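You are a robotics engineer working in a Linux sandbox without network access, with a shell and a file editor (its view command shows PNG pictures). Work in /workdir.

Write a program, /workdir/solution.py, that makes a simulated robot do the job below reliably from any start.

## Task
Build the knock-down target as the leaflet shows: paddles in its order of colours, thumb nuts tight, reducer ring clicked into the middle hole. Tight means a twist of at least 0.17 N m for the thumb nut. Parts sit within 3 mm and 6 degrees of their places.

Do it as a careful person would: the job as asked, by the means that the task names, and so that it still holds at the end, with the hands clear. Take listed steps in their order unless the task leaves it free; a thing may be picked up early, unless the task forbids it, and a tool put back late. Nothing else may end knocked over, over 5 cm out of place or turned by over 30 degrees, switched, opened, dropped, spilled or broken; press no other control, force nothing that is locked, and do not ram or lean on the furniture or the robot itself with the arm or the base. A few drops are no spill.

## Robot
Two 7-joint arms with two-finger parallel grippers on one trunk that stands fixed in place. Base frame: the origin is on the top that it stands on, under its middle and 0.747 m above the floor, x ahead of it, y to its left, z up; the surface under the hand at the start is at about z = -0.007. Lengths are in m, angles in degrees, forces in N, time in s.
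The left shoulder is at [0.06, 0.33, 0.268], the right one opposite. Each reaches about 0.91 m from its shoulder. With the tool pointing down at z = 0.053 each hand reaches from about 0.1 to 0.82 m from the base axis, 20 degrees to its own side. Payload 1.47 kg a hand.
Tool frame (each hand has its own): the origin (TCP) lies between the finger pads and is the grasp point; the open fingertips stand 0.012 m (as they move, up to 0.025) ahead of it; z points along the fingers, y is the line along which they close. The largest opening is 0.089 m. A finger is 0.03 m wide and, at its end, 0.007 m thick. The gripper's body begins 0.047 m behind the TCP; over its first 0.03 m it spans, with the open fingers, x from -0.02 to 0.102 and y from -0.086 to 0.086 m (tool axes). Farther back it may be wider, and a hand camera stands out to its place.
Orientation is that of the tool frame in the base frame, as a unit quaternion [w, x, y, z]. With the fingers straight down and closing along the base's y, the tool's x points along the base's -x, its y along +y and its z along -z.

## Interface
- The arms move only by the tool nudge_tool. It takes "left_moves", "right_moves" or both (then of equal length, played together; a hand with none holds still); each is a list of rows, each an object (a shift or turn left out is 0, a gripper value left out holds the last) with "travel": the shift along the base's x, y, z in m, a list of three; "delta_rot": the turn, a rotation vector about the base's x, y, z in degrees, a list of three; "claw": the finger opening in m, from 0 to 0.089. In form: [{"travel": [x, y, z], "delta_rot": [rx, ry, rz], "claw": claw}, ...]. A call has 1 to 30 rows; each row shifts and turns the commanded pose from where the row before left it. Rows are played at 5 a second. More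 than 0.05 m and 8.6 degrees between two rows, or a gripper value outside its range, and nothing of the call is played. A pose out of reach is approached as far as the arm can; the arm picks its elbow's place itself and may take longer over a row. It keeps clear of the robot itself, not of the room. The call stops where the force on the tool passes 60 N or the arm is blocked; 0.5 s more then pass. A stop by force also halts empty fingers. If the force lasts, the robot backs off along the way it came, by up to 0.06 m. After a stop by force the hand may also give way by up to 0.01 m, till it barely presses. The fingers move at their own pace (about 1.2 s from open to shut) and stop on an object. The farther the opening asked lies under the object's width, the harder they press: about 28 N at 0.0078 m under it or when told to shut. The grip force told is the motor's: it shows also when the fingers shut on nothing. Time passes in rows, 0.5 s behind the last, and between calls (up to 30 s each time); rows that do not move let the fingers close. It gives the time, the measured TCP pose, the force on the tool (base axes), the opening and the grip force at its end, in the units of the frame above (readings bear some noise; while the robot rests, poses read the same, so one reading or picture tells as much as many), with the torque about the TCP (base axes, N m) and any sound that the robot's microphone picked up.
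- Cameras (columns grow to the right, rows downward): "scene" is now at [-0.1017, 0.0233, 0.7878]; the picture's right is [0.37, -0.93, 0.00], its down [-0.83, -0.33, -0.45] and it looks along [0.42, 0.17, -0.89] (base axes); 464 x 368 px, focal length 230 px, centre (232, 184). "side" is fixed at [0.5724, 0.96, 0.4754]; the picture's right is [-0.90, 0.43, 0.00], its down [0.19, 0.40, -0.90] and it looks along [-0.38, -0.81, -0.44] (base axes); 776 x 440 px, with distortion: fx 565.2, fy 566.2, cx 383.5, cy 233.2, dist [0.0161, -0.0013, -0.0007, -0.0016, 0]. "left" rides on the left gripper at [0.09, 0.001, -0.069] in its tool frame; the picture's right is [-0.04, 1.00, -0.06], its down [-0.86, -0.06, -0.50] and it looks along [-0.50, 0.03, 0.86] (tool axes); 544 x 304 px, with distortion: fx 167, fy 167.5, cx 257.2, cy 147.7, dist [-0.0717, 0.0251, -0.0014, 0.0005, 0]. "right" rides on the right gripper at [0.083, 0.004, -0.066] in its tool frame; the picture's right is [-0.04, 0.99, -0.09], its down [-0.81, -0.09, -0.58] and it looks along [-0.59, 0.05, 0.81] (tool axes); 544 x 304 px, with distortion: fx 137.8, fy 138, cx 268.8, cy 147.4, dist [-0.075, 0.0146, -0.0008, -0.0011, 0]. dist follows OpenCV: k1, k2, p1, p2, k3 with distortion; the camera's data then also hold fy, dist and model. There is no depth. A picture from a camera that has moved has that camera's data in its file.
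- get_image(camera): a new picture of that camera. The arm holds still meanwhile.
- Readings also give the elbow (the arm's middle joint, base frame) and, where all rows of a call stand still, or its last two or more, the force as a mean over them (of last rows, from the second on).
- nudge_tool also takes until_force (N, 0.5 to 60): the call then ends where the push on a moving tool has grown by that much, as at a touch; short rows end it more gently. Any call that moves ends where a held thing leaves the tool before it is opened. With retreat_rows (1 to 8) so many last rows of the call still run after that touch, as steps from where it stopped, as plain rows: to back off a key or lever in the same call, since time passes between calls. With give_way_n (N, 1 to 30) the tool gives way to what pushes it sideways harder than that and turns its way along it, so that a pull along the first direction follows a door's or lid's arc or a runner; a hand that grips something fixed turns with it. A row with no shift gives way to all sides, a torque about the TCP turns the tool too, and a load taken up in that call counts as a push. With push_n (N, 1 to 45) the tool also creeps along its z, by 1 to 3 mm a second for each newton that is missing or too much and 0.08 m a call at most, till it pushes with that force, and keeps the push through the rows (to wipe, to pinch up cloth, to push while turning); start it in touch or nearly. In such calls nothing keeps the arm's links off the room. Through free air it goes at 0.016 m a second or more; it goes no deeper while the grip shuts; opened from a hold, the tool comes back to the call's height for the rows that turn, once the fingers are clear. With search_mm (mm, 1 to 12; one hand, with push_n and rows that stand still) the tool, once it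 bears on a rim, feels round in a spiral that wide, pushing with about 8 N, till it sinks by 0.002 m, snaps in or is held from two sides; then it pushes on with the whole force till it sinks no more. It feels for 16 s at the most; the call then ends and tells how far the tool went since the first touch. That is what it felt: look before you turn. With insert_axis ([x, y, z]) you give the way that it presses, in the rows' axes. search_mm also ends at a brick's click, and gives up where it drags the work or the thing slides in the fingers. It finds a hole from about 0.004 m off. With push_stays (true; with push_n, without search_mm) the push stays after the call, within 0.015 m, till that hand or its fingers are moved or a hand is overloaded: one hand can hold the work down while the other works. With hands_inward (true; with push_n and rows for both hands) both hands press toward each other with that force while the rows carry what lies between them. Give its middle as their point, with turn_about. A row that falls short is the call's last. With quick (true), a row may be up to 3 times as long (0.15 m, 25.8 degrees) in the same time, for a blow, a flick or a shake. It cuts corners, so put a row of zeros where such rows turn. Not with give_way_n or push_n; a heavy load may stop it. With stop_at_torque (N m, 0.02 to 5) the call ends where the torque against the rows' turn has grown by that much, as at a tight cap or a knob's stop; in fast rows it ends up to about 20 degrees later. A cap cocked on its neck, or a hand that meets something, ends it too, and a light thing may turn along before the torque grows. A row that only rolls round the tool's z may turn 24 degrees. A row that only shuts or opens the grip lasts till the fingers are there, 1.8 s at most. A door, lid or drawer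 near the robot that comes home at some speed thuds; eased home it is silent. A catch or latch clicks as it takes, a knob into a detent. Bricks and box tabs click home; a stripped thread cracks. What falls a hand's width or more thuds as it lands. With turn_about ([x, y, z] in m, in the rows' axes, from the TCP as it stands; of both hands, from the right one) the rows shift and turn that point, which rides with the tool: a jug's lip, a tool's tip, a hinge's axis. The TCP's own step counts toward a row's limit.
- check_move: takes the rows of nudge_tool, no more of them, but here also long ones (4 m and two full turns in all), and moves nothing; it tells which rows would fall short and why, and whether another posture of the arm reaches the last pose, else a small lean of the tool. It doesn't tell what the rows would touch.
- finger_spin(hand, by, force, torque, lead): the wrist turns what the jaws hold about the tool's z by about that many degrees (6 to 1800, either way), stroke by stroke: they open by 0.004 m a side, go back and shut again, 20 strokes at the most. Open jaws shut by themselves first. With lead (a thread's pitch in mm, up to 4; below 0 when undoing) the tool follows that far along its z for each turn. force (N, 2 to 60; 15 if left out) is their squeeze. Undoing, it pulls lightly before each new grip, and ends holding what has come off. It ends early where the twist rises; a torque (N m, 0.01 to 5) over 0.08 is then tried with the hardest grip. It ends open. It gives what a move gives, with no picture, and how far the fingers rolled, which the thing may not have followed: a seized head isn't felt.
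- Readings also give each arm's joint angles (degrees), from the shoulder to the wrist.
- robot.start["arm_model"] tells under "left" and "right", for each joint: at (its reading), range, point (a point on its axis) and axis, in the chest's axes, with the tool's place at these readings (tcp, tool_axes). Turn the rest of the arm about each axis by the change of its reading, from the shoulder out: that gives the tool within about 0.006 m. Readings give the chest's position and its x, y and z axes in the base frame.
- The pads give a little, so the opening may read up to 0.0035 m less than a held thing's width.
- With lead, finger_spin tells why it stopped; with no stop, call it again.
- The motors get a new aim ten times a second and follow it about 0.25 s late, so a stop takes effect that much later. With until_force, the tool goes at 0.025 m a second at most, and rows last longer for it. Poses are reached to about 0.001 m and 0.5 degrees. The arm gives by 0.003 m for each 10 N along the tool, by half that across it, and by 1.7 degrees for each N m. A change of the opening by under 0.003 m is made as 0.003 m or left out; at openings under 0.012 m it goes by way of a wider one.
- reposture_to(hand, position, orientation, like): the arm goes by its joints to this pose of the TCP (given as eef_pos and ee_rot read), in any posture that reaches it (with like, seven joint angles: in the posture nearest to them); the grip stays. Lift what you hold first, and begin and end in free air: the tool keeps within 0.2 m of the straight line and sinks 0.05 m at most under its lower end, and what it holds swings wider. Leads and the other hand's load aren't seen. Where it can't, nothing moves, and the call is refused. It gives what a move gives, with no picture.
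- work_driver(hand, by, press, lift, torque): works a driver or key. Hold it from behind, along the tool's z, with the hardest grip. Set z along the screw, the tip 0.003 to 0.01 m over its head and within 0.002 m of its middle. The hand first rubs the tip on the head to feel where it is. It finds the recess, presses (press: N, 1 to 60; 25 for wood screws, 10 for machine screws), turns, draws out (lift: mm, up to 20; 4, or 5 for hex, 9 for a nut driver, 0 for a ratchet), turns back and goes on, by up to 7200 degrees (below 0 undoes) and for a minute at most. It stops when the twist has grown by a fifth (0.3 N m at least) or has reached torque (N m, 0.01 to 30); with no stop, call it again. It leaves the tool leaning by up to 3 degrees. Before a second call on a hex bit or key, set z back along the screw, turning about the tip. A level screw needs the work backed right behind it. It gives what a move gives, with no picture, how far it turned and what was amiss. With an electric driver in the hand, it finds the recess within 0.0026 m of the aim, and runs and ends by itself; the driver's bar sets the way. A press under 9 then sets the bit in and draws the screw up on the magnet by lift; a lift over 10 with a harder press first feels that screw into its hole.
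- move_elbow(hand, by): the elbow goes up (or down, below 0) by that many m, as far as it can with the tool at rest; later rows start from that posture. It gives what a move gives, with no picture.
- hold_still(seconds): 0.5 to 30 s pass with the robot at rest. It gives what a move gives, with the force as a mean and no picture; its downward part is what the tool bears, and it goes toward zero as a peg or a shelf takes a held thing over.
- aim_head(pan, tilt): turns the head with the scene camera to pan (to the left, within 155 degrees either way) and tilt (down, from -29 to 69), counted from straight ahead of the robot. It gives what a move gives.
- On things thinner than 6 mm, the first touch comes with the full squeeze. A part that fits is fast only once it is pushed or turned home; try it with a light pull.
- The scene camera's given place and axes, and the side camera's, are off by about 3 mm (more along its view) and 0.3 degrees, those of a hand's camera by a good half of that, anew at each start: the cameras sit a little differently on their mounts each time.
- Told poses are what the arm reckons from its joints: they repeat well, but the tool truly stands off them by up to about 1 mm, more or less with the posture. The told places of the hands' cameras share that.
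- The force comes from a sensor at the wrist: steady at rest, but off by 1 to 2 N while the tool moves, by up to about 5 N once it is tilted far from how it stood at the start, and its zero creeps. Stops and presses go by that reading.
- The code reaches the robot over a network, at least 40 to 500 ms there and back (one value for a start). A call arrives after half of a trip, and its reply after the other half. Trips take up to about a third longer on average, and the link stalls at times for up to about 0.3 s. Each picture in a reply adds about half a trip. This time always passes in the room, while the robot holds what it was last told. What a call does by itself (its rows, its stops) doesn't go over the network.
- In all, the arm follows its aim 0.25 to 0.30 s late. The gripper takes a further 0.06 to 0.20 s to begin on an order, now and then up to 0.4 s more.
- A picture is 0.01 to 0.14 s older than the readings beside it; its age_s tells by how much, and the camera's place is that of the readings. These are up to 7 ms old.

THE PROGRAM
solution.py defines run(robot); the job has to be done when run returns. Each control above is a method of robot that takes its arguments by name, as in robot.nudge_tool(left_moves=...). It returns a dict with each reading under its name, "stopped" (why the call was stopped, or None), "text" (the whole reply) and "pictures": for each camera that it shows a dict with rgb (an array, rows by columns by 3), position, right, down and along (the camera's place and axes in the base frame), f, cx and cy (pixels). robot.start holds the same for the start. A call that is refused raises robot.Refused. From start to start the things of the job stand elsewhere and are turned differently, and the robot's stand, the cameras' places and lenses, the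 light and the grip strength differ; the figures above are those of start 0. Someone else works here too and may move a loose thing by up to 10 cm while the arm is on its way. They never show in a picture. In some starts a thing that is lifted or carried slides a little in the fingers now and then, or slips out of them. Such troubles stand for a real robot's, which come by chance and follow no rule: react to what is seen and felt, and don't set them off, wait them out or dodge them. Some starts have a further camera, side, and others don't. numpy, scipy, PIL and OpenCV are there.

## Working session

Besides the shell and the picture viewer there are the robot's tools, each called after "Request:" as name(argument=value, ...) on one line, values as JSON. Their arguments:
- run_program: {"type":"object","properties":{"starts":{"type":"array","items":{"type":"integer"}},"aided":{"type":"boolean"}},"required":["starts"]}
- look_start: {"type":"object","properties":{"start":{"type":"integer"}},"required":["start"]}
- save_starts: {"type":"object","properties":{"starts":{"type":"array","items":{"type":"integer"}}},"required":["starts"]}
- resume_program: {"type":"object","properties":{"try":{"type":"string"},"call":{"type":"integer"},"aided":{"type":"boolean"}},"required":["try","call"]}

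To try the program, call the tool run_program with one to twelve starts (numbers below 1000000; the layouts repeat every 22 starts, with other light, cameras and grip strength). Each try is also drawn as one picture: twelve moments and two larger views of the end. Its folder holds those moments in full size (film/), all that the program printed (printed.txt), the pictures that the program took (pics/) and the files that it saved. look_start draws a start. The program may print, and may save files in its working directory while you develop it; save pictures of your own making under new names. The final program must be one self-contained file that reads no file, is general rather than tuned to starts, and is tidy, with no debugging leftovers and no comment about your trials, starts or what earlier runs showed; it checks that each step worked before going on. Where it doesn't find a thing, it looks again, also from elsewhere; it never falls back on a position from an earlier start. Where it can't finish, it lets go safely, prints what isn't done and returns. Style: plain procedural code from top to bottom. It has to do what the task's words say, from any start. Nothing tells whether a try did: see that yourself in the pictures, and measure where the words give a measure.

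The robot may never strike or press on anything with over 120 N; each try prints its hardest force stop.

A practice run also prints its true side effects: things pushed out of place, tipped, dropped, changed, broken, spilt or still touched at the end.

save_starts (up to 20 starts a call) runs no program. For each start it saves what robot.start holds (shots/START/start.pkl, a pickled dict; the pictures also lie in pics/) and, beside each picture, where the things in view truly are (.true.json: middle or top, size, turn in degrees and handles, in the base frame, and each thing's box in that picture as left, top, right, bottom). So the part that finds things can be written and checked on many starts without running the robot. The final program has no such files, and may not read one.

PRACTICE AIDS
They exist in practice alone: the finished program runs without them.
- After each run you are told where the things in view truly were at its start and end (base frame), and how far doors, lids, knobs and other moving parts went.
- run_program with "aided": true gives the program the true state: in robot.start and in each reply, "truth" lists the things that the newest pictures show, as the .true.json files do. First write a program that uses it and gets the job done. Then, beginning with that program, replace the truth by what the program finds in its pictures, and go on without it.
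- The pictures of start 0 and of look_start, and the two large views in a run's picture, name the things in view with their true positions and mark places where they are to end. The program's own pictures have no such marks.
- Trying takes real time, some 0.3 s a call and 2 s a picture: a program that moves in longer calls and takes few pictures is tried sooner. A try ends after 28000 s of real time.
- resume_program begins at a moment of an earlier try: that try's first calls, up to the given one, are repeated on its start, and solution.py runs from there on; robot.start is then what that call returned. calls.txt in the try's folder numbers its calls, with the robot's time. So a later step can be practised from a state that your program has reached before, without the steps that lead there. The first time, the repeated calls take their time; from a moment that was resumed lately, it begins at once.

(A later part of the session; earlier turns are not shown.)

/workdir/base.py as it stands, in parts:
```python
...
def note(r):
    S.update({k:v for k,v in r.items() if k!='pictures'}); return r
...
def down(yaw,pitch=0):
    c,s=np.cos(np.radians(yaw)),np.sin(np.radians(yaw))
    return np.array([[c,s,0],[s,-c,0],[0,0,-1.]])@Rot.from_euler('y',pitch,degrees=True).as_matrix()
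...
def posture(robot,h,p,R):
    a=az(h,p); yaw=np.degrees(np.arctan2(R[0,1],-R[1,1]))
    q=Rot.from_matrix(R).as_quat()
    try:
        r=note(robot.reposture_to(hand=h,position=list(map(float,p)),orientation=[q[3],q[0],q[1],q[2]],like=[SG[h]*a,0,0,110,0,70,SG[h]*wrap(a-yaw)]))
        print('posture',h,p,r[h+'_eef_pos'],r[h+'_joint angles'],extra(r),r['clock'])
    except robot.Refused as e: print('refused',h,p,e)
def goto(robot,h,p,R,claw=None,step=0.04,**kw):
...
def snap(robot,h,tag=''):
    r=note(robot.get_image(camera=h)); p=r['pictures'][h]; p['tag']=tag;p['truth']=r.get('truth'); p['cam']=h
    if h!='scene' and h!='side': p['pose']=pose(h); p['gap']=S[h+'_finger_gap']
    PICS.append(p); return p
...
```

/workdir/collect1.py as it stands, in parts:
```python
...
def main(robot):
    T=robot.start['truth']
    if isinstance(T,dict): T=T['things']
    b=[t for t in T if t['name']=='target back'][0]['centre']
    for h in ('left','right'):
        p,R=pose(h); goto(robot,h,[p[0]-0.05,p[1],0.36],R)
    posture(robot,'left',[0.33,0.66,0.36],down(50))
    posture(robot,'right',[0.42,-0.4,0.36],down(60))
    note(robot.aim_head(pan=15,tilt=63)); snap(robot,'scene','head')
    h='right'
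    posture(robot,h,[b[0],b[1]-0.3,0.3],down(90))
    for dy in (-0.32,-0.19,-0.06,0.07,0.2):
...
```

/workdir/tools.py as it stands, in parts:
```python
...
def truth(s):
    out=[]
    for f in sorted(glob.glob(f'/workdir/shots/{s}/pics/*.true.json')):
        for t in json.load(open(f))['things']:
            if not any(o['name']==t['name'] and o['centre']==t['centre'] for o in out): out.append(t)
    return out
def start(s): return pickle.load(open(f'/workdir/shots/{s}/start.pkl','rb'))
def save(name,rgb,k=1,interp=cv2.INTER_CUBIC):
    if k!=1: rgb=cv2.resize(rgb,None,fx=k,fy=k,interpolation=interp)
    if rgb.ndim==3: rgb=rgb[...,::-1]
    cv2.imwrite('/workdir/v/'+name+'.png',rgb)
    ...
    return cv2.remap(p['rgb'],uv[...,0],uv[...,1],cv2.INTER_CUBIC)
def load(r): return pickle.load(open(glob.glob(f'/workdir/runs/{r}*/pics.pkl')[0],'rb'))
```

View /workdir/v/a.png

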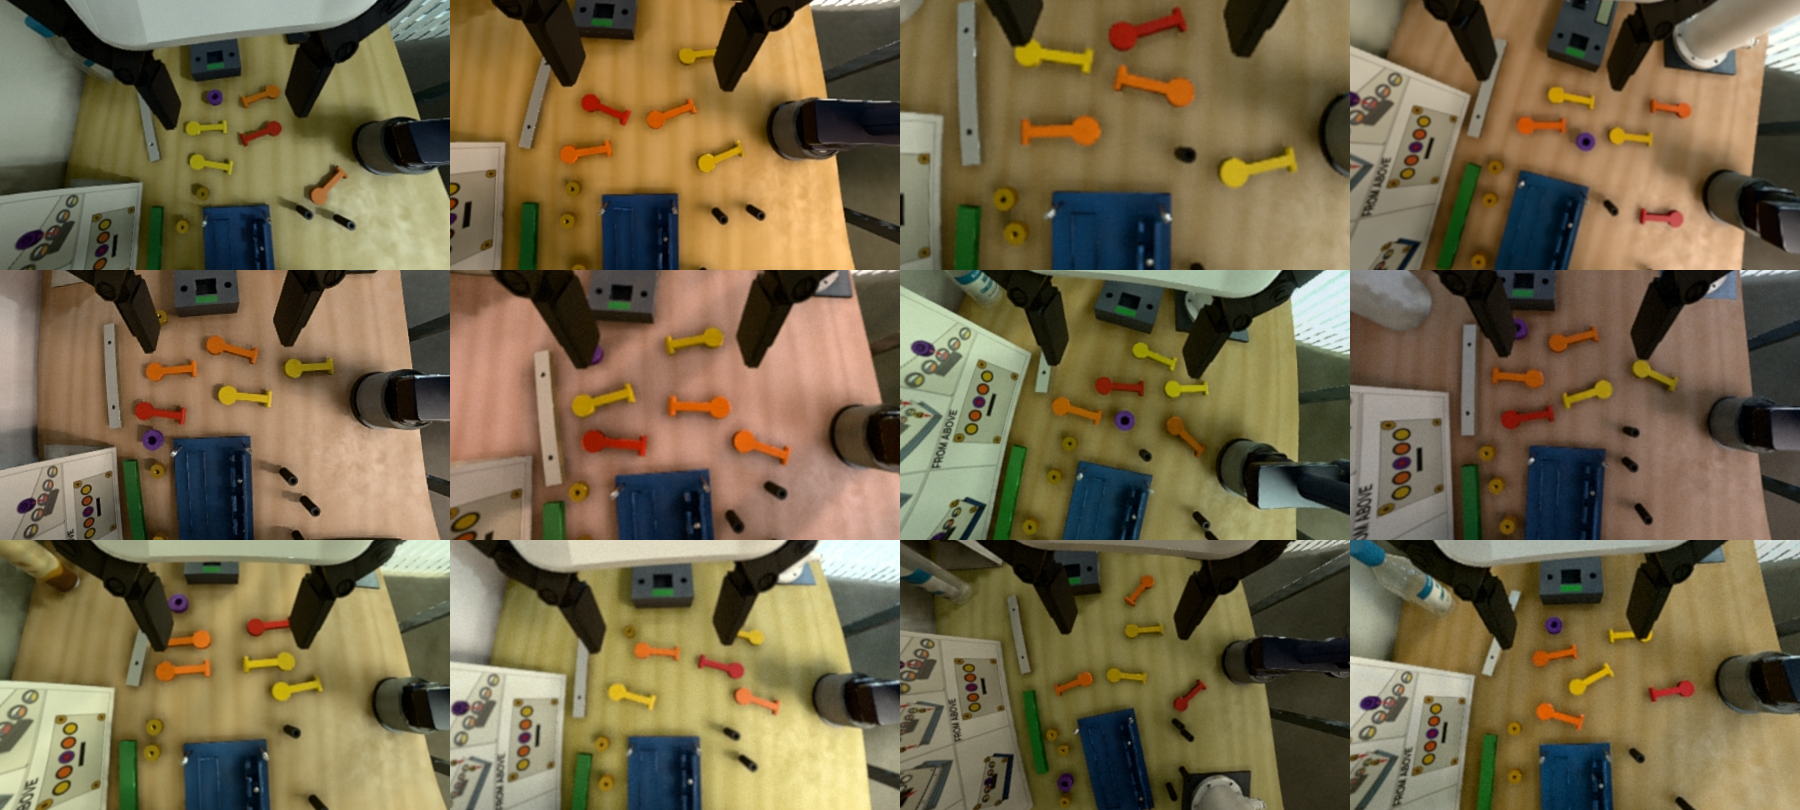

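View /workdir/v/b.png

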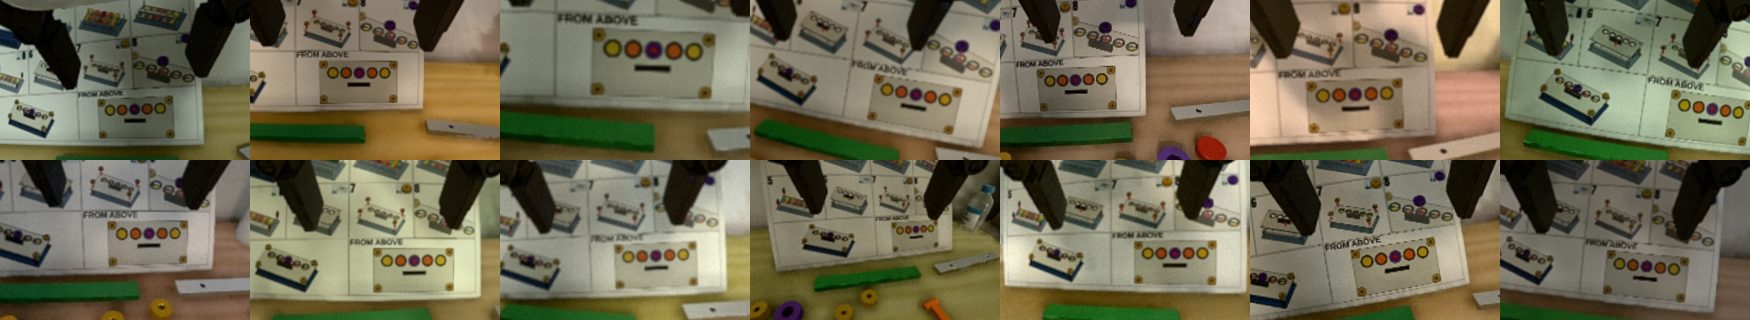

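```bash
mkdir -p /workdir/src; cd /workdir; cat > src/a_geometry.py <<'E'
import itertools

import cv2
import numpy as np
from scipy import ndimage
from scipy.spatial.transform import Rotation


# ---------------------------------------------------------------- poses

def wrap(angle):
    return (angle + 180) % 360 - 180


def turn(vector):
    """Rotation matrix of a rotation vector in degrees."""
    return cv2.Rodrigues(np.radians(np.asarray(vector, float)))[0]


def turn_vector(matrix):
    return np.degrees(Rotation.from_matrix(matrix).as_rotvec())


def frame(position=(0, 0, 0), rotation=None):
    pose = np.eye(4)
    pose[:3, 3] = position
    if rotation is not None:
        pose[:3, :3] = rotation
    return pose


def flat(x, y, z, yaw=0.0):
    return frame((x, y, z), turn((0, 0, yaw)))


def shifted(pose, shift):
    return frame(pose[:3, 3] + shift, pose[:3, :3])


def raised(pose, height):
    return shifted(pose, (0, 0, height))


def inverse(pose):
    return frame(-pose[:3, :3].T @ pose[:3, 3], pose[:3, :3].T)


def apply(pose, points):
    return np.asarray(points, float) @ pose[:3, :3].T + pose[:3, 3]


def yaw_of(pose):
    return np.degrees(np.arctan2(pose[1, 0], pose[0, 0]))


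def tool_at(position, yaw, lean=0.0):
    """Tool pointing down with its camera toward yaw; the lean swings the fingers that way."""
    return frame(position, turn((0, 0, yaw)) @ np.diag([1.0, -1.0, -1.0]) @ turn((0, lean, 0)))


# ---------------------------------------------------------------- solids
# A solid is (is_round, axes, middle, half sizes); a round one has its axis along its own z.

def box(x0, x1, y0, y1, z0, z1):
    low, high = np.array([x0, y0, z0]) / 1000, np.array([x1, y1, z1]) / 1000
    return False, np.eye(3), (low + high) / 2, abs(high - low) / 2


def post(x, y, radius, z0, z1):
    return (True,) + box(x - radius, x + radius, y - radius, y + radius, z0, z1)[1:]


def roller(x, z, radius, length):
    return True, turn((90, 0, 0)), np.array([x, 0, z]) / 1000, np.array([radius, radius, length / 2]) / 1000


def placed(solids, pose, scale=1.0):
    return [(is_round, pose[:3, :3] @ axes, apply(pose, middle * scale), half * scale)
            for is_round, axes, middle, half in solids]


def distance_to(solids, points):
    """Distance of each point from the nearest solid, below zero inside one."""
    nearest = np.full(points.shape[:-1], np.inf)
    for is_round, axes, middle, half in solids:
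        local = (points - middle) @ axes
        over = abs(local) - half
        if is_round:
            over = np.stack([np.hypot(local[..., 0], local[..., 1]) - half[0], over[..., 2]], -1)
        nearest = np.minimum(nearest, np.linalg.norm(np.maximum(over, 0), axis=-1) + np.minimum(over.max(-1), 0))
    return nearest


def first_hit(solids, eye, points, grow=0.0):
    """Where the sight line to each point first enters a solid, as a share of the way to that point."""
    first = np.full(len(points), np.inf)
    for is_round, axes, middle, half in solids:
        origin, way, half = (eye - middle) @ axes, (points - eye) @ axes + 1e-12, half + grow
        near, far = (-half - origin) / way, (half - origin) / way
        enter, leave = np.minimum(near, far).max(1), np.maximum(near, far).min(1)
        if is_round:
            a = (way[:, :2] ** 2).sum(1)
            b = way[:, :2] @ origin[:2]
            root = np.sqrt(np.maximum(b * b - a * (origin[:2] @ origin[:2] - half[0] ** 2), 0))
            enter, leave = np.maximum(enter, (-b - root) / a), np.minimum(leave, (-b + root) / a)
        first = np.where((enter < leave) & (leave > 0), np.minimum(first, enter), first)
    return first


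def spaced(half, step):
    count = max(2, int(2 * half / step))
    return ((np.arange(count) + 0.5) / count * 2 - 1) * half


def around(radius, step):
    angle = spaced(np.pi, min(step / radius, 0.5))
    return np.stack([np.cos(angle), np.sin(angle), 0 * angle], 1)


def solid_outline(solid, eye, step):
    """Rows of (point, tangent, outward) along the silhouette of one solid."""
    is_round, axes, middle, half = solid
    eye = (eye - middle) @ axes
    unit = np.eye(3)
    pieces = [np.zeros((0, 3, 3))]

    def add(points, tangent, outward):
        pieces.append(np.stack(np.broadcast_arrays(points, tangent, outward), 1))

    if is_round:
        radial = around(half[0], step)
        for side in (-1, 1):
            rim = radial[(radial @ eye > half[0]) != (side * eye[2] > half[2])]
            add(rim * half[0] + side * half[2] * unit[2], np.cross(unit[2], rim), rim + side * unit[2])
        away = np.hypot(eye[0], eye[1])
        for side in (-1, 1) if away > half[0] else ():
            angle = np.arctan2(eye[1], eye[0]) + side * np.arccos(half[0] / away)
            out = np.array([np.cos(angle), np.sin(angle), 0])
            add(out * half[0] + spaced(half[2], step * np.linalg.norm(eye) / away)[:, None] * unit[2], unit[2], out)
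    else:
        for (k, i, j), a, b in itertools.product(((0, 1, 2), (1, 2, 0), (2, 0, 1)), (-1, 1), (-1, 1)):
            if (a * eye[i] > half[i]) != (b * eye[j] > half[j]):
                out = a * unit[i] + b * unit[j]
                add(out * half + spaced(half[k], step)[:, None] * unit[k], unit[k], out)
    rows = np.concatenate(pieces) @ axes.T
    rows[:, 0] += middle
    return rows


def outline(solids, eye, step):
    """The outer silhouette of several solids together."""
    pieces = []
    for k, solid in enumerate(solids):
        rows = solid_outline(solid, eye, step)
        pieces.append(rows[np.isinf(first_hit(solids[:k] + solids[k + 1:], eye, rows[:, 0], 0.0008))])
    return np.concatenate(pieces)


# ---------------------------------------------------------------- cameras

def view_of(picture):
    """A picture with its camera: axes holds right, down and along as columns."""
    lens = np.array([[picture["f"], 0, picture["cx"]], [0, picture.get("fy", picture["f"]), picture["cy"]], [0, 0, 1]])
    return {"rgb": np.asarray(picture["rgb"], np.float32), "eye": np.array(picture["position"], float),
            "axes": np.stack([picture["right"], picture["down"], picture["along"]], 1),
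            "lens": lens, "dist": np.array(picture.get("dist", np.zeros(5)), float), "blockers": []}


def corrected(view, mount):
    """The view with its camera shifted (m) and turned (degrees) in the camera's own axes."""
    return dict(view, eye=view["eye"] + view["axes"] @ mount[:3], axes=view["axes"] @ turn(mount[3:]))


def project(view, points):
    local = (points - view["eye"]) @ view["axes"]
    depth = np.maximum(local[..., 2], 1e-4)
    x, y = local[..., 0] / depth, local[..., 1] / depth
    k1, k2, p1, p2, k3 = view["dist"]
    r2 = np.minimum(x * x + y * y, 6.0)
    gain = 1 + r2 * (k1 + r2 * (k2 + r2 * k3))
    bent = np.stack([x * gain + 2 * p1 * x * y + p2 * (r2 + 2 * x * x),
                     y * gain + p1 * (r2 + 2 * y * y) + 2 * p2 * x * y], -1)
    pixels = bent * np.diag(view["lens"])[:2] + view["lens"][:2, 2]
    return np.where((r2 < 6.0)[..., None], pixels, -999.0)


def sight_lines(view, pixels):
    plain = cv2.undistortPoints(np.array(pixels, float).reshape(-1, 1, 2), view["lens"], view["dist"])[:, 0]
    ways = np.c_[plain, np.ones(len(plain))] @ view["axes"].T
    return ways / np.linalg.norm(ways, axis=1, keepdims=True)


def in_picture(view, pixels, margin=0):
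    height, width = view["rgb"].shape[:2]
    return ((pixels >= margin) & (pixels <= np.array([width, height]) - 1 - margin)).all(-1)


def sample(image, pixels):
    grid = pixels.reshape(len(pixels), -1, 2).astype(np.float32)
    values = cv2.remap(image, grid[..., 0], grid[..., 1], cv2.INTER_LINEAR, borderMode=cv2.BORDER_REPLICATE)
    return values.reshape(pixels.shape[:-1] + image.shape[2:])
E
cat > m1.py <<'E'
import sys; sys.path.insert(0,'src')
from a_geometry import *
from tools import save,grid,truth
import pickle,glob
np.set_printoptions(suppress=True,precision=2,linewidth=170)
def tip(g): return 0.0255-0.055+np.sqrt(0.055**2-(g/2-0.009)**2)
def gripper(g):
    t=tip(g)*1000;h=g*500
    S=[box(-40,38,-55,55,-150,-47)]
    for s in (-1,1): S+=[box(-16,16,s*h,s*(h+7),t-50,t),box(-16,16,s*h,s*(h+14),t-60,t-18),box(-14,14,0,s*(h+40),-70,t-55)]
    return S
def V(p):
    v=view_of(p); v['tag']=p['tag']; v['cam']=p['cam']
    if 'pose' in p: v['tool']=frame(*p['pose']); v['blockers']=placed(gripper(p['gap']),v['tool'])
    return v
def loadv(r): return [V(p) for p in pickle.load(open(r+'/pics.pkl','rb'))]
GAMMA=[1.0]
def tint(c): return c/(c.sum(-1,keepdims=True)+40)
def edges(view,rows,reach):
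    pts=rows[:,0]; px=project(view,pts)
    ok=in_picture(view,px,4)&(first_hit(view['blockers'],view['eye'],pts,0.002)>1)
    rows,px=rows[ok],px[ok]; pts=rows[:,0]
    if len(pts)<3: return pts[:0],px[:0],px[:0],np.zeros(0)
    t=project(view,pts+rows[:,1]*1e-4)-px; t/=np.linalg.norm(t,axis=1,keepdims=True)+1e-12
    n=t[:,::-1]*[1,-1]; n*=np.sign(((project(view,pts+rows[:,2]*1e-4)-px)*n).sum(1))[:,None]
    off=np.arange(-reach-2.5,reach+2.51,0.5)
    g=px[:,None]+off[:,None]*n[:,None]
    prof=sum(sample(view['rgb'],g+k*t[:,None]) for k in (-1,0,1))/3
    f=tint(prof); own=np.median(f[:,np.argmin(abs(off+2.5))],0)
    d=np.linalg.norm(f-own,axis=-1)
    w=np.clip((d[:,8:]-d[:,:-8])/(d[:,8:]+d[:,:-8]+0.03),0,1)
    lin=255*(prof/255)**GAMMA[0]
    gr=np.linalg.norm(lin[:,6:-2]-lin[:,2:-6],axis=-1); off=off[4:-4]
    pk=(gr[:,1:-1]>=gr[:,:-2])&(gr[:,1:-1]>gr[:,2:])
    sc=pk*(np.sqrt(gr)*w)[:,1:-1]*np.exp(-0.5*(off[1:-1]/reach)**2)
    k=sc.argmax(1)+1; i=np.arange(len(k))
    a,b,c=gr[i,k-1],gr[i,k],gr[i,k+1]
    o=off[k]+0.25*np.clip((a-c)/np.minimum(a-2*b+c,-1e-6),-1,1)
    return pts,px+o[:,None]*n,n,w[i,k]*(sc.max(1)>0)
def solve(build,x0,sigma,views,reaches=(6,4,3,2,2,2),extra=None):
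    """build(x)-> (views, solids list, bias)"""
    x=np.array(x0,float); sigma=np.array(sigma,float)
    for reach in reaches:
        vs,groups,bias=build(x); obs=[]
        for vi,v in enumerate(vs):
          for gi,S in enumerate(groups):
            st=2.5*np.linalg.norm(S[0][2]-v['eye'])/v['lens'][0,0]
            pts,hit,n,w=edges(v,outline(S,v['eye'],st),reach)
            if not len(pts): continue
            k=np.argmin([abs(distance_to([s],pts)) for s in S],0)
            A=np.array([s[1] for s in S])[k];M=np.array([s[2] for s in S])[k];H=np.array([s[3] for s in S])[k]
            obs.append((vi,gi,k,np.einsum('ni,nij->nj',pts-M,A)/H,hit,n,w))
        def res(x):
            vs,groups,bias=build(x);out=[]
            for vi,gi,k,u,hit,n,w in obs:
                S=groups[gi]
                A=np.array([s[1] for s in S])[k];M=np.array([s[2] for s in S])[k];H=np.array([s[3] for s in S])[k]
                out.append(((project(vs[vi],M+np.einsum('nij,nj->ni',A,u*H))-hit)*n).sum(1)+bias)
            return np.concatenate(out)
        W=np.concatenate([o[-1] for o in obs]); r=res(x)
        J=np.stack([(res(x+np.eye(len(x))[i]*sigma[i]*1e-3)-r)*1e3 for i in range(len(x))],1)
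        dx=np.zeros(len(x))
        for it in range(6):
            w=W/(1+((r+J@dx)/(reach*0.2))**2)
            Hh=J.T@(J*w[:,None])+np.eye(len(x))
            dx=np.linalg.solve(Hh,-J.T@(w*r)-(x-x0)/sigma)
        x+=dx*sigma
    return x,np.median(abs(r+J@dx)[W>0.1]),np.sqrt(np.diag(np.linalg.inv(Hh)))*sigma,obs
def draw(v,groups,k=3,hits=(),crop=None):
    im=cv2.resize((255*(v['rgb']/255)**0.75).astype(np.uint8),None,fx=k,fy=k,interpolation=cv2.INTER_CUBIC)
    for S in groups:
        for p in project(v,outline(S,v['eye'],0.002)[:,0]): cv2.circle(im,tuple(np.round((p+.5)*k-.5).astype(int).tolist()),1,(255,0,255),-1)
    for h in hits:
        for p in h: cv2.circle(im,tuple(np.round((p+.5)*k-.5).astype(int).tolist()),1,(0,255,0),-1)
    return im
RUNS=sorted(glob.glob('runs/005*')+glob.glob('runs/010*'))
def tb(r):
    t=[t for t in truth(int(r.split('start')[1])%22) if t['name']=='target back'][0]
    return t['centre'][0],t['centre'][1],t['foot_top_z'][0],t['yaw']+90,t['size'][0]/0.24
def calib(views,t,solids,pp=1e-6,sb=1e-6):
    def build(x):
        vs=[corrected(v,x[:6]) for v in views]
        for v in vs: v['lens']=v['lens']+np.array([[0,0,x[14]],[0,0,x[15]],[0,0,0]])
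        return vs,[placed(solids(x[16:]),frame(x[6:9],turn([x[9],x[10],0])@turn([0,0,x[11]])),x[12])],x[13]
    x0=np.r_[np.zeros(6),t[:3],0,0,t[3:],0,0,0,4,-52,26,97]
    return solve(build,x0,[.003]*3+[.3]*3+[.01,.01,.0002,.1,.1,3,.02,sb,pp,pp,1,3,3,2],views),build
def bs(p): return [box(-65,65,-120,120,0,p[0]),box(p[1],p[1]+5,-p[3],p[3],4,p[2])]
if __name__=='__main__':
  for G in (1.0,2.2):
    GAMMA[0]=G;A=[]
    for r in RUNS:
        P=loadv(r);t=tb(r)
        for h in ('right','left'):
            (x,e,sd,obs),b=calib([v for v in P if v['tag']=='calib' and v['cam']==h],t,bs,1,.5)
            A.append(np.r_[x[:3]*1e3,x[3:6],(x[6:8]-t[:2])*1e3,x[9:11],(x[12]/t[4]-1)*100,x[13:],e])
    print(np.mean(A,0));print(np.std(A,0));print(np.r_[sd[:3]*1e3,sd[3:6],sd[6:8]*1e3,sd[9:11],sd[12]*100,sd[13:]])
E
time python3 m1.py
```

```text
[  0.24  -0.67   2.24  -0.09   0.07   0.04   0.13  -0.11   0.01  -0.    -0.01  -0.19  -0.4   -0.35   4.15 -51.51  25.88  97.09   0.15]
[1.   0.96 1.4  0.07 0.09 0.06 0.54 0.43 0.02 0.01 0.4  0.13 0.29 0.25 0.2  0.47 0.38 0.17 0.04]
[0.63 0.65 1.16 0.19 0.22 0.27 0.1  0.12 0.08 0.1  0.56 0.15 0.57 0.68 0.89 1.53 1.93 1.86]
[  0.28  -0.73   1.88  -0.08   0.07   0.04  -0.02  -0.09   0.02  -0.01   0.22   0.18  -0.36  -0.39   4.15 -51.48  25.75  97.04   0.17]
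[0.93 1.02 1.39 0.08 0.1  0.07 0.59 0.44 0.03 0.02 0.47 0.15 0.29 0.27 0.22 0.52 0.41 0.15 0.04]
[0.68 0.7  1.21 0.2  0.22 0.27 0.11 0.13 0.08 0.1  0.6  0.17 0.6  0.69 0.91 1.77 2.24 1.91]
real	0m6.405s
user	0m6.346s
sys	0m0.249s
```

```bash
cd /workdir; python3 - <<'E'
s=open('src/a_geometry.py').read()
s=s.replace('''    lens = np.array([[picture["f"], 0, picture["cx"]], [0, picture.get("fy", picture["f"]), picture["cy"]], [0, 0, 1]])''','''    lens = np.array([[picture["f"], 0, picture["cx"] - 0.5],
                     [0, picture.get("fy", picture["f"]), picture["cy"] - 0.5], [0, 0, 1]])''')
open('src/a_geometry.py','w').write(s)
s=open('m1.py').read()
s=s.replace("GAMMA=[1.0]","GAMMA=[1.6]").replace("0,0,0,4,-52,26,97]","0,0,0,6,-52,28,97]").replace("pp,pp,1,3,3,2]","pp,pp,3,3,3,2]").replace("for G in (1.0,2.2)","for G in (1.6,)").replace("t,bs,1,.5)","t,bs,1e-6,.5)")
open('m1.py','w').write(s)
E
python3 m1.py
cat > m2.py <<'E'
from m1 import *
r='runs/004_start1'; P=loadv(r); t=tb(r)
(x,e,sd,obs),b=calib(P[:18],t,bs,1e-6,.5)
print(x[:3]*1e3,x[3:6],x[6:9]*1e3,x[9:],e,sd[16:],x[12])
P=[corrected(v,x[:6]) for v in P[:-1]]
T=frame(x[6:9],turn([x[9],x[10],0])@turn([0,0,x[11]])); sc=x[12]
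def rect(v,T,xr,yr,z,k=8,tick=5):
    Y,X=np.meshgrid(np.arange(yr[0],yr[1],1/k),np.arange(xr[0],xr[1],1/k))
    px=project(v,apply(T,np.stack([X,Y,0*X+z],-1)*sc/1000)).astype(np.float32)
    im=cv2.remap(v['rgb'],px[...,0],px[...,1],cv2.INTER_CUBIC).clip(0,255)
    im=(255*(im/np.percentile(im,99.5)).clip(0,1)**.8).astype(np.uint8)
    for a in range(int(np.ceil(xr[0]/tick))*tick,xr[1],tick):
        for c in range(int(np.ceil(yr[0]/tick))*tick,yr[1],tick): cv2.circle(im,((c-yr[0])*k,(a-xr[0])*k),1,(255,0,0),-1)
        if a%10==0: cv2.putText(im,str(a),(0,(a-xr[0])*k+4),0,.4,(255,255,255))
    for c in range(int(np.ceil(yr[0]/10))*10,yr[1],10): cv2.putText(im,str(c),((c-yr[0])*k-10,10),0,.4,(255,255,255))
    return im
if __name__=='__main__':
    for i in range(18): print(i,apply(inverse(T),P[i]['eye'])/sc*1000,end=' ')
    save('a',grid([rect(P[i],T,(-60,-22),(-115,30),28,10) for i in (1,5,9)]+[rect(P[17],T,(8,48),(-115,30),8,10)],1))
E
python3 m2.py
```

```text
[  0.23  -0.24   0.91  -0.07   0.05   0.03   0.04  -0.09   0.01  -0.01   0.2   -0.02  -0.    -0.     5.37 -51.23  27.52  97.04   0.15]
[0.88 1.05 1.28 0.1  0.11 0.07 0.56 0.43 0.03 0.01 0.41 0.12 0.   0.   0.79 0.62 0.59 0.13 0.04]
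[0.61 0.89 1.65 0.1  0.17 0.26 0.1  0.12 0.08 0.1  0.5  0.15 0.   0.   1.66 1.29 2.02 1.77]
[-1.23 -3.15  4.1 ] [-0.13 -0.01  0.02] [297.46 209.21  -5.98] [  0.12  -0.04   2.6    1.05  -0.23  -0.     0.     4.19 -50.81  26.69  96.85] 0.3273636912280593 [0.23 0.71 1.27 1.57] 1.0540484002137596
0 [ 46.04 -26.78 252.86] 1 [  9.07 -71.99 144.44] 2 [ 13.59  -4.98 142.77] 3 [ 14.48  59.67 143.78] 4 [ -2.23  20.49 253.56] 5 [-39.66 -24.86 143.05] 6 [-36.04  42.3  143.86] 7 [-34.92 107.15 144.49] 8 [-50.71 -29.47 253.02] 9 [-86.83 -73.87 144.53] 10 [-83.81  -7.45 143.44] 11 [-81.68  57.46 143.48] 12 [-124.38 -163.39  159.06] 13 [-162.03 -161.49  115.73] 14 [  10.88 -187.4   157.68] 15 [ -28.07 -185.07  101.72] 16 [ 55.13 -74.78 157.79] 17 [ 17.88 -72.62 101.55] 
```

View /workdir/v/a.png

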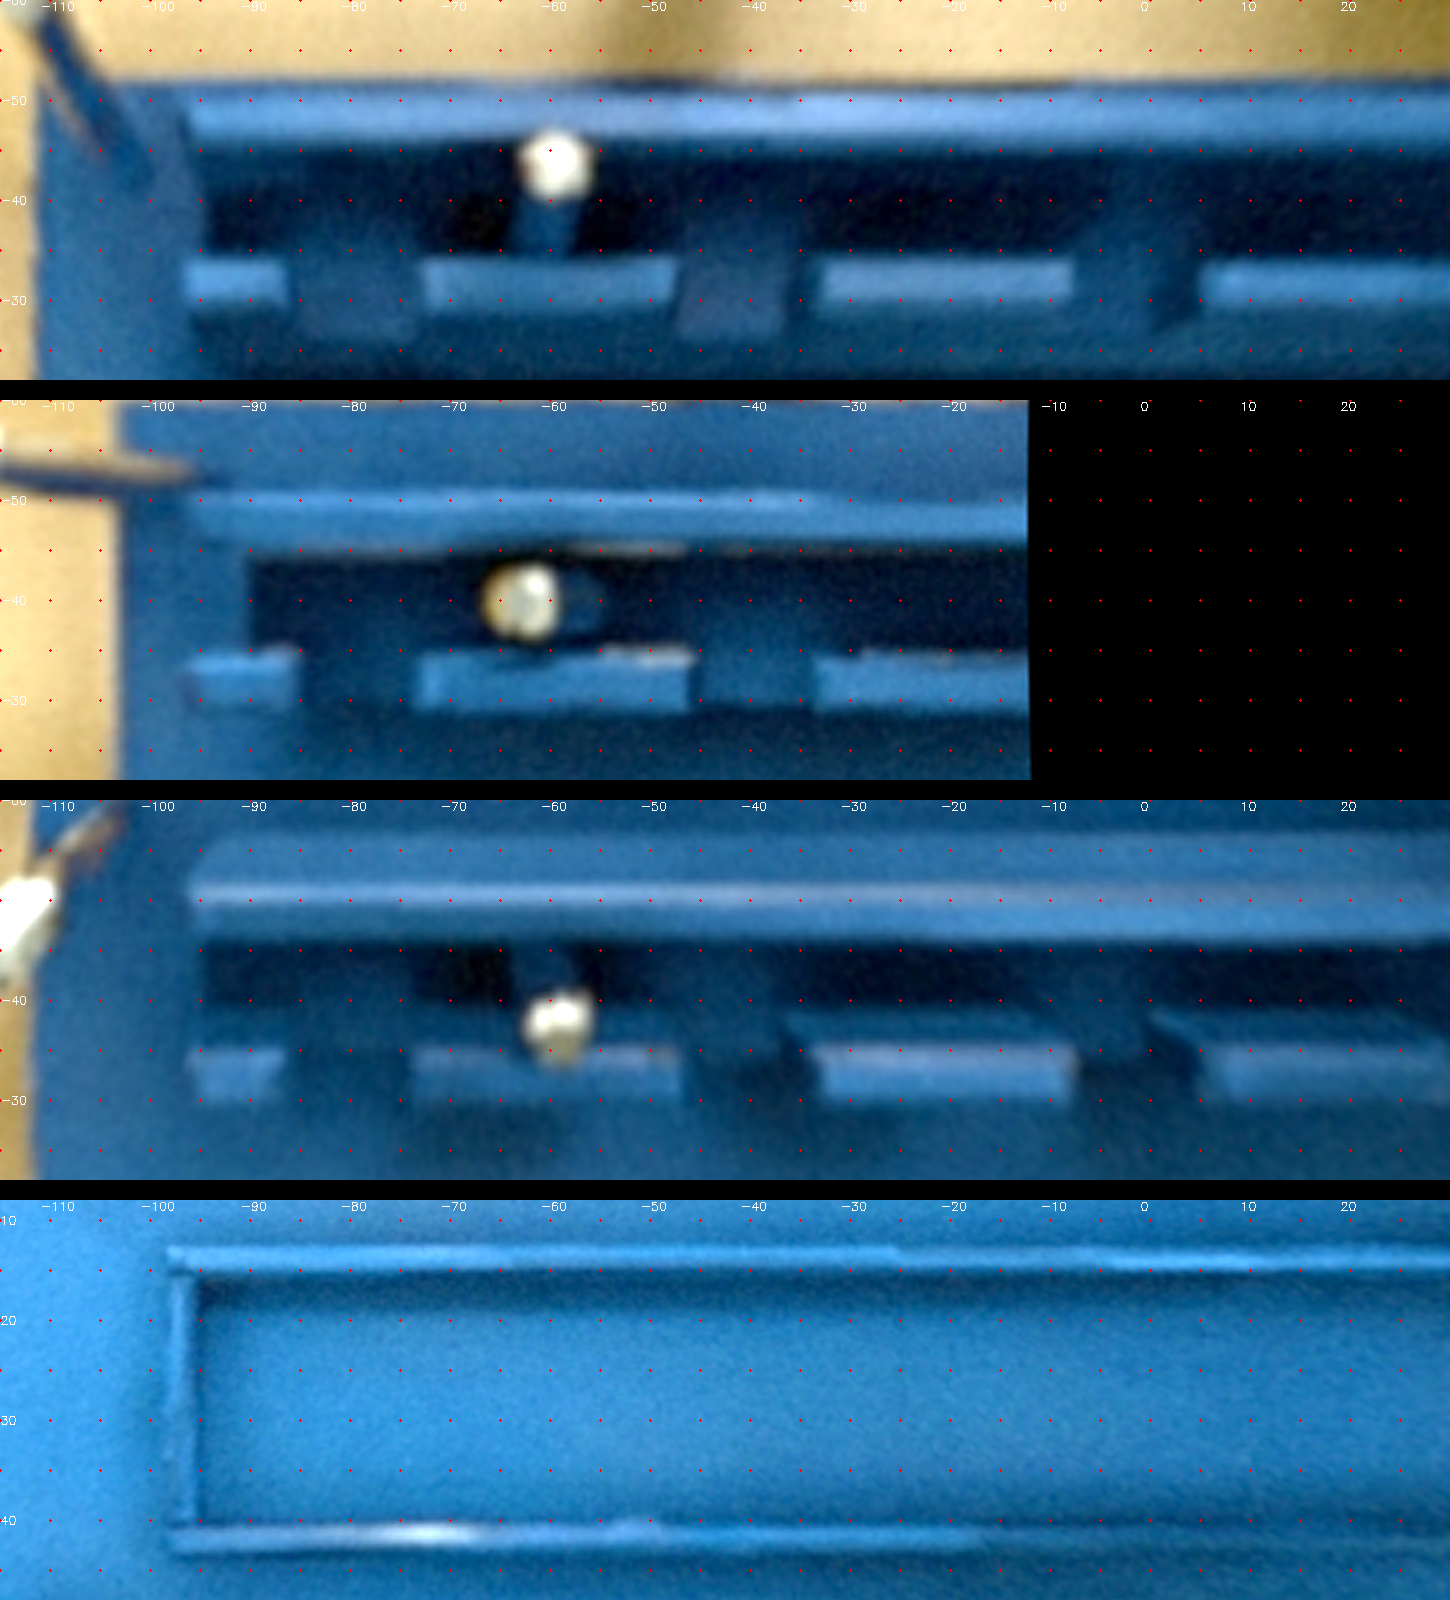

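```bash
cd /workdir
cat base.py > solution.py; cat >> solution.py <<'E'
def main(robot):
    posture(robot,'left',[0.32,0.64,0.45],down(50))
    posture(robot,'left',[-0.223,0.613,0.5],down(135))
    h='right'
    posture(robot,h,[0.3,0.0,0.25],down(90))
    def err(p,R):
        q,Q=pose(h); return np.round((q-p)*1000,1).tolist()+np.round(np.degrees(Rot.from_matrix(Q@R.T).as_rotvec()),1).tolist()
    for p,R in (([0.3,0.2,0.15],down(0)),([0.35,0.0,0.1],down(150))):
        goto(robot,h,p,R); print('arrive',err(p,R))
        for k in range(2): note(robot.hold_still(seconds=0.5)); print(' hold',err(p,R))
        for k in range(3): goto(robot,h,p,R); print(' again',err(p,R))
        for k in range(3): note(robot.nudge_tool(right_moves=[{'travel':[0.0002,0,0]}])); print(' step',err(p,R))
    def look(x,y,z,yaw,tag,pitch=0):
        goto(robot,h,[x,y,z],down(yaw,pitch)); note(robot.hold_still(seconds=0.7)); snap(robot,h,tag)
    for yaw in (180,90,0): look(0.297,0.209,0.15,yaw,'calib')
    look(0.297,0.209,0.085,0,'calib');look(0.297,0.209,0.22,0,'calib')
    look(0.35,0.13,0.08,0,'stud');look(0.30,0.07,0.08,-75,'stud');look(0.28,0.1,0.08,60,'stud');look(0.24,0.13,0.08,180,'stud')
    look(0.4,-0.13,0.08,180,'ring');look(0.39,-0.13,0.03,180,'ring',-15);look(0.45,-0.13,0.04,180,'ring')
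    look(0.47,-0.07,0.05,90,'bar');look(0.45,-0.04,0.05,0,'bar');look(0.33,0.02,0.04,0,'paddle');look(0.37,0.0,0.08,90,'paddle')
    look(0.41,0.09,0.08,90,'nut');look(0.42,0.19,0.04,90,'nut');look(0.42,0.19,0.1,90,'nut');look(0.2,0.12,0.09,90,'spacer')
    goto(robot,h,[0.3,0,0.3],down(60))
    posture(robot,'right',[0.42,-0.4,0.36],down(60))
E
```

```text
(no output)
```

Request:
run_program(starts=[1], aided=true)

```text
start 1: the program ran to its end; ended at 106 s after 83 calls; force stops 0; side effects: none; picture: runs/011_start1/film.png
truly, at the start (base frame, m): target back middle [0.297, 0.209, 0.025], turned -87.0 degrees; buffer strip middle [0.476, 0.213, 0.001], turned -91.0 degrees; yellow paddle middle [0.135, 0.045, 0.0], turned -75.0 degrees; orange paddle middle [0.261, -0.042, 0.0], turned 80.0 degrees; red paddle middle [0.273, -0.111, 0.0], turned -69.0 degrees; orange paddle middle [0.368, 0.016, 0.0], turned 95.0 degrees; yellow paddle middle [0.383, -0.072, 0.0], turned -96.0 degrees; keeper bar middle [0.487, -0.039, 0.0], turned -81.0 degrees; spacer middle [0.183, 0.266, 0.013], turned -142.0 degrees; spacer middle [0.199, 0.169, 0.013], turned 179.0 degrees; spacer middle [0.135, 0.191, 0.013], turned 158.0 degrees; spacer middle [0.225, 0.034, 0.013], turned 178.0 degrees; face plate middle [0.27, 0.428, 0.006], turned -2.0 degrees; thumb nut middle [0.432, 0.295, 0.003], turned 174.0 degrees; thumb nut middle [0.409, 0.227, 0.003], turned -174.0 degrees; thumb nut middle [0.41, 0.136, 0.003], turned -160.0 degrees
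truly, at the end (base frame, m): target back middle [0.297, 0.209, 0.025], turned -87.0 degrees; buffer strip middle [0.476, 0.213, 0.001], turned -91.0 degrees; yellow paddle middle [0.135, 0.045, 0.0], turned -75.0 degrees; orange paddle middle [0.261, -0.042, 0.0], turned 80.0 degrees; red paddle middle [0.273, -0.111, 0.0], turned -69.0 degrees; orange paddle middle [0.368, 0.016, 0.0], turned 95.0 degrees; yellow paddle middle [0.383, -0.072, 0.0], turned -96.0 degrees; keeper bar middle [0.487, -0.039, 0.0], turned -81.0 degrees; spacer middle [0.183, 0.266, 0.013], turned -142.0 degrees; spacer middle [0.199, 0.169, 0.013], turned 179.0 degrees; spacer middle [0.135, 0.191, 0.013], turned 158.0 degrees; spacer middle [0.225, 0.034, 0.013], turned 178.0 degrees; face plate middle [0.27, 0.428, 0.006], turned -2.0 degrees; thumb nut middle [0.432, 0.295, 0.003], turned 174.0 degrees; thumb nut middle [0.409, 0.227, 0.003], turned -174.0 degrees; thumb nut middle [0.41, 0.136, 0.003], turned -160.0 degrees
posture left [0.32, 0.64, 0.45] [0.32, 0.6406, 0.4497] [-47.1, -9.6, -2.6, 90.4, -0.4, 99.1, 0.5] [] 3.6
posture left [-0.223, 0.613, 0.5] [-0.2234, 0.613, 0.4999] [-128.3, -5.8, -6.0, 77.4, -0.7, 108.1, 0.4] [] 6.2
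posture right [0.3, 0.0, 0.25] [0.2999, 0.0002, 0.2503] [59.1, -12.4, -4.7, 126.3, -1.0, 66.3, -35.2] [] 8.9
arrive [0.0, 0.4, -0.9, -0.3, -0.2, 0.0]
 hold [-0.3, 0.3, -1.1, -0.3, -0.3, 0.0]
 hold [-0.3, 0.3, -1.1, -0.3, -0.3, 0.0]
 again [0.1, 0.4, 0.2, 0.0, 0.3, 0.0]
 again [0.4, 0.1, 0.0, 0.1, -0.1, 0.0]
 again [-0.8, -0.4, -0.1, 0.1, -0.1, 0.0]
 step [-0.7, -0.3, 0.0, 0.1, -0.1, 0.0]
 step [0.4, 0.1, 0.0, 0.1, -0.1, 0.0]
 step [0.3, 0.0, -0.1, 0.1, -0.1, 0.0]
arrive [-0.7, 0.0, 0.7, -0.1, -0.3, -0.1]
 hold [-0.7, 0.3, 0.9, -0.1, -0.3, -0.4]
 hold [-0.7, 0.3, 0.9, -0.1, -0.3, -0.4]
 again [1.0, -0.4, -0.1, 0.3, 0.3, 0.1]
 again [-0.2, 0.5, -0.4, -0.2, 0.2, 0.2]
 again [-0.3, -0.7, 0.4, -0.1, -0.4, 0.1]
 step [-0.4, -0.6, 0.5, -0.1, -0.3, 0.1]
 step [-0.4, -0.6, 0.5, -0.1, -0.3, 0.1]
 step [0.8, -0.2, 0.5, -0.1, -0.3, 0.1]
posture right [0.42, -0.4, 0.36] [0.4202, -0.4, 0.3601] [-9.7, -21.1, -1.1, 116.1, -0.2, 85.1, -70.8] [] 106.0
```

```bash
cd /workdir
cat > m2.py <<'E'
from m1 import *
r='runs/011_start1'; P=loadv(r); t=tb(r)
(x,e,sd,obs),b=calib(P[:9],t,bs,1e-6,.5)
print(x[:3]*1e3,x[3:6],x[6:9]*1e3,x[9:],e,sd[16:],x[12])
P=[corrected(v,x[:6]) for v in P]
T=frame(x[6:9],turn([x[9],x[10],0])@turn([0,0,x[11]])); sc=x[12]; z0=x[8]
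def rect(v,T,xr,yr,z,k=8,tick=5):
    Y,X=np.meshgrid(np.arange(yr[0],yr[1],1/k),np.arange(xr[0],xr[1],1/k))
    px=project(v,apply(T,np.stack([X,Y,0*X+z],-1)*sc/1000)).astype(np.float32)
    im=cv2.remap(v['rgb'],px[...,0],px[...,1],cv2.INTER_CUBIC).clip(0,255)
    im=(255*(im/np.percentile(im,99.5)).clip(0,1)**.8).astype(np.uint8)
    for a in range(int(np.ceil(xr[0]/tick))*tick,xr[1],tick):
        for c in range(int(np.ceil(yr[0]/tick))*tick,yr[1],tick): cv2.circle(im,((c-yr[0])*k,(a-xr[0])*k),1,(255,0,0),-1)
        if a%10==0: cv2.putText(im,str(a),(0,(a-xr[0])*k+4),0,.4,(255,255,255))
    for c in range(int(np.ceil(yr[0]/10))*10,yr[1],10): cv2.putText(im,str(c),((c-yr[0])*k-10,10),0,.4,(255,255,255))
    return im
def upright(v,c):
    d=v['eye']-c; d[2]=0; d/=np.linalg.norm(d); X=np.array([0,0,-1.]); return frame(c,np.stack([X,np.cross(d,X),d],1))
def part(tags,pos,mk,p0,sg,reaches=(8,6,4,3,2,2,2)):
    vs=[v for v in P if v['tag'] in tags]
    def build(x): return vs,[placed(mk(x[3:]),flat(x[0],x[1],z0,x[2]),sc)],0
    x,e,sd,obs=solve(build,np.r_[pos,p0],np.r_[.02,.02,3,sg],vs,reaches)
    print(tags,x[:2]*1e3,x[2:],sd[3:],e); return x
if __name__=='__main__':
    part(['paddle','bar'],(0.368,0.016,185),lambda p:[post(p[0],0,p[1],0,p[2]),box(-p[3],p[0],-p[4],p[4],0,p[2]),roller(-p[3],5,p[5],p[6])],(28.5,16,10,39.5,5.5,5,26),(.01,2,2,2,2,2,3))
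    part(['bar'],(0.487,-0.039,9),lambda p:[box(-p[0],p[0],-p[1],p[1],0,p[2])],(11,97,11),(1,1,1))
    part(['nut'],(0.41,0.136,0),lambda p:[post(0,0,p[0],0,p[1])],(12.5,16),(1,1))
    part(['spacer','stud'],(0.199,0.169,0),lambda p:[post(0,0,p[0],0,p[1])],(8,36),(1,1))
    v=P[9]; c=v['rgb']; m=(c[...,2]>c[...,1]*1.5)&(c[...,0]>c[...,1]*1.2)&(c[...,2]>60); l,n=ndimage.label(m); k=np.bincount(l[m]).argmax(); d=sight_lines(v,[ndimage.center_of_mass(l==k)[::-1]])[0]; c=v['eye']+d*(z0+.01-v['eye'][2])/d[2]
    x=part(['ring','bar'],(c[0],c[1],0),lambda p:[post(0,0,p[0],p[1],p[2]),post(0,0,p[3],0,p[1])],(16,6,16,12),(2,3,3,2))
    c=np.r_[x[:2],z0]
    ims=[rect(P[i],upright(P[i],c),(-50,20),(-22,22),0,6) for i in (10,11)]
    for i,s in ((5,(-53,-108)),(6,(-53,-108)),(7,(-53,-108)),(8,(53,-108)),(6,(53,-108))):
        c=apply(T,np.r_[s,0]*sc/1000); ims.append(rect(P[i],upright(P[i],c),(-68,2),(-12,12),0,6)); print(apply(inverse(T),P[i]['eye'])/sc*1000)
    save('a',np.hstack(ims))
E
python3 m2.py
```

```text
[-0.48 -3.1   3.44] [-0.2  -0.13 -0.  ] [297.68 209.39  -5.98] [  0.04  -0.01   2.58   1.05  -0.04  -0.    -0.     5.18 -51.02  27.39  97.26] 0.2785365722104808 [0.38 0.3  0.38 0.48] 1.0508030429497779
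['paddle', 'bar'] [368.11  15.95] [184.45  28.5   16.09   6.62  39.56   5.82   4.84  25.75] [0.01 0.13 0.31 0.24 0.08 0.12 0.31] 0.585760279742833
['bar'] [487.04 -37.69] [ 8.74 10.95 97.11  9.16] [0.06 0.63 0.46] 0.3458851395824784
['nut'] [410.63 136.22] [ 0.   11.61 14.94] [0.16 0.64] 0.5370524254442562
['spacer', 'stud'] [198.86 169.12] [-0.    8.04 35.71] [0.11 0.93] 0.35357917866630506
['ring', 'bar'] [ 431.95 -123.61] [-0.   16.79  4.33 15.49 13.82] [0.1  0.5  0.16 0.57] 0.3347705923204509
[132.64 -78.95 139.82]
[  16.92 -216.63  139.75]
[ 22.75 -28.65 140.29]
[-145.75  -70.49  139.88]
[  16.92 -216.63  139.75]
```

View /workdir/v/a.png

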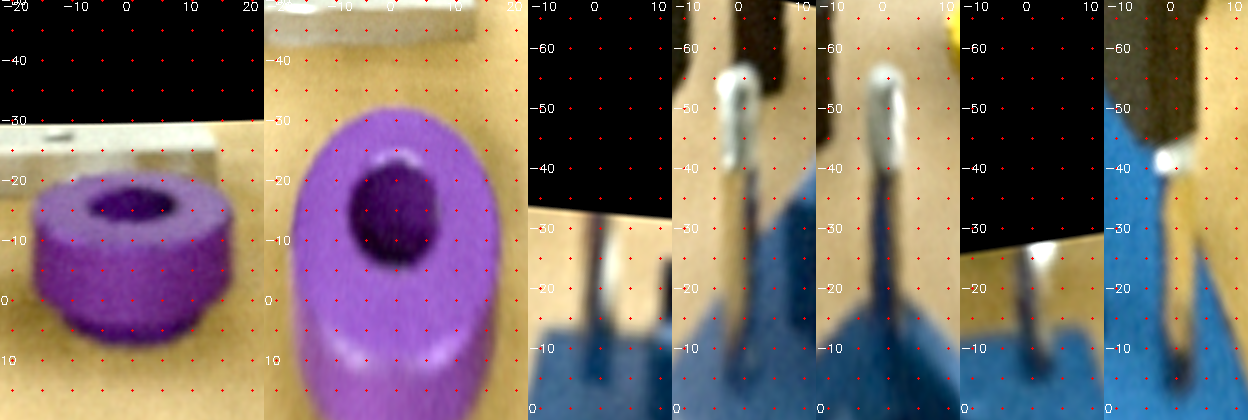

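```bash
cd /workdir; cat > m3.py <<'E'
from m2 import *
from tools import start
for s,h in ((1,'right'),(30,'left'),(37,'left'),(12,'left'),(5,'right'),(24,'left')):
    p=start(s)['pictures'][h]; print(p['f'],p['fy'],p['dist'].tolist(),p['model'])
Q=loadv(r)[:9]
def build(x):
    vs=[corrected(v,x[:6]) for v in Q]
    for v in vs: v['lens']=v['lens']+np.array([[x[16],0,x[14]],[0,x[16]+x[18],x[15]],[0,0,0]]); v['dist']=v['dist']+[x[17],0,0,0,0]
    return vs,[placed(bs([5,-51,27.5,97]),frame(x[6:9],turn([x[9],x[10],0])@turn([0,0,x[11]])),x[12])],x[13]
y,e,sd,obs=solve(build,np.r_[np.zeros(6),t[:3],0,0,t[3:],np.zeros(6)],[.003]*3+[.3]*3+[.01,.01,.0002,.1,.1,3,.02,.3,2,2,3,.02,1],Q)
print(y[:3]*1e3,y[3:6],y[12],t[4],y[13:],sd[13:],e)
vs,G,_=build(y)
ims=[draw(vs[i],G,2,[o[4] for o in obs if o[0]==i])[:480,100:1000] for i in (1,5)]
pad=placed([post(28.5,0,16,0,10),box(-39.5,28,-5.5,5.5,0,10),roller(-39.5,5,5,26)],flat(.368,.016,z0,184.5),sc)
nut=placed([post(0,0,12.5,0,16)],flat(.4106,.1362,z0,0),sc)
for i in (14,16):
    ims.append(draw(P[i],[pad,nut],3,[edges(P[i],outline(S,P[i]['eye'],.002),3)[1] for S in (pad,nut)])[250:730,400:1300])
save('a',grid(ims,2))
E
python3 m3.py
```

```text
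[-0.48 -3.1   3.44] [-0.2  -0.13 -0.  ] [297.68 209.39  -5.98] [  0.04  -0.01   2.58   1.05  -0.04  -0.    -0.     5.18 -51.02  27.39  97.26] 0.2785365722104808 [0.38 0.3  0.38 0.48] 1.0508030429497779
240.6 240.8 [-0.0812, 0.0003, -0.0007, -0.0006, 0.0] radial
264.7 264.5 [-0.0594, -0.0106, -0.0007, 0.0007, 0.0] radial
268.4 268.2 [-0.1056, 0.0023, -0.0005, -0.0014, 0.0] radial
123.1 123.1 [-0.0633, 0.0094, -0.0021, 0.0002, 0.0] radial
126.6 126.8 [-0.0712, 0.009, -0.0007, -0.002, 0.0] radial
195.7 195.9 [-0.1294, 0.0526, -0.0001, -0.0006, 0.0] radial
[-0.99 -3.37  2.77] [-0.05 -0.23  0.02] 1.0524479299152099 1.0541666666666667 [-0.12 -1.07 -0.91  0.82 -0.    0.06] [0.15 0.45 0.61 0.58 0.   0.24] 0.24422275291456286
```

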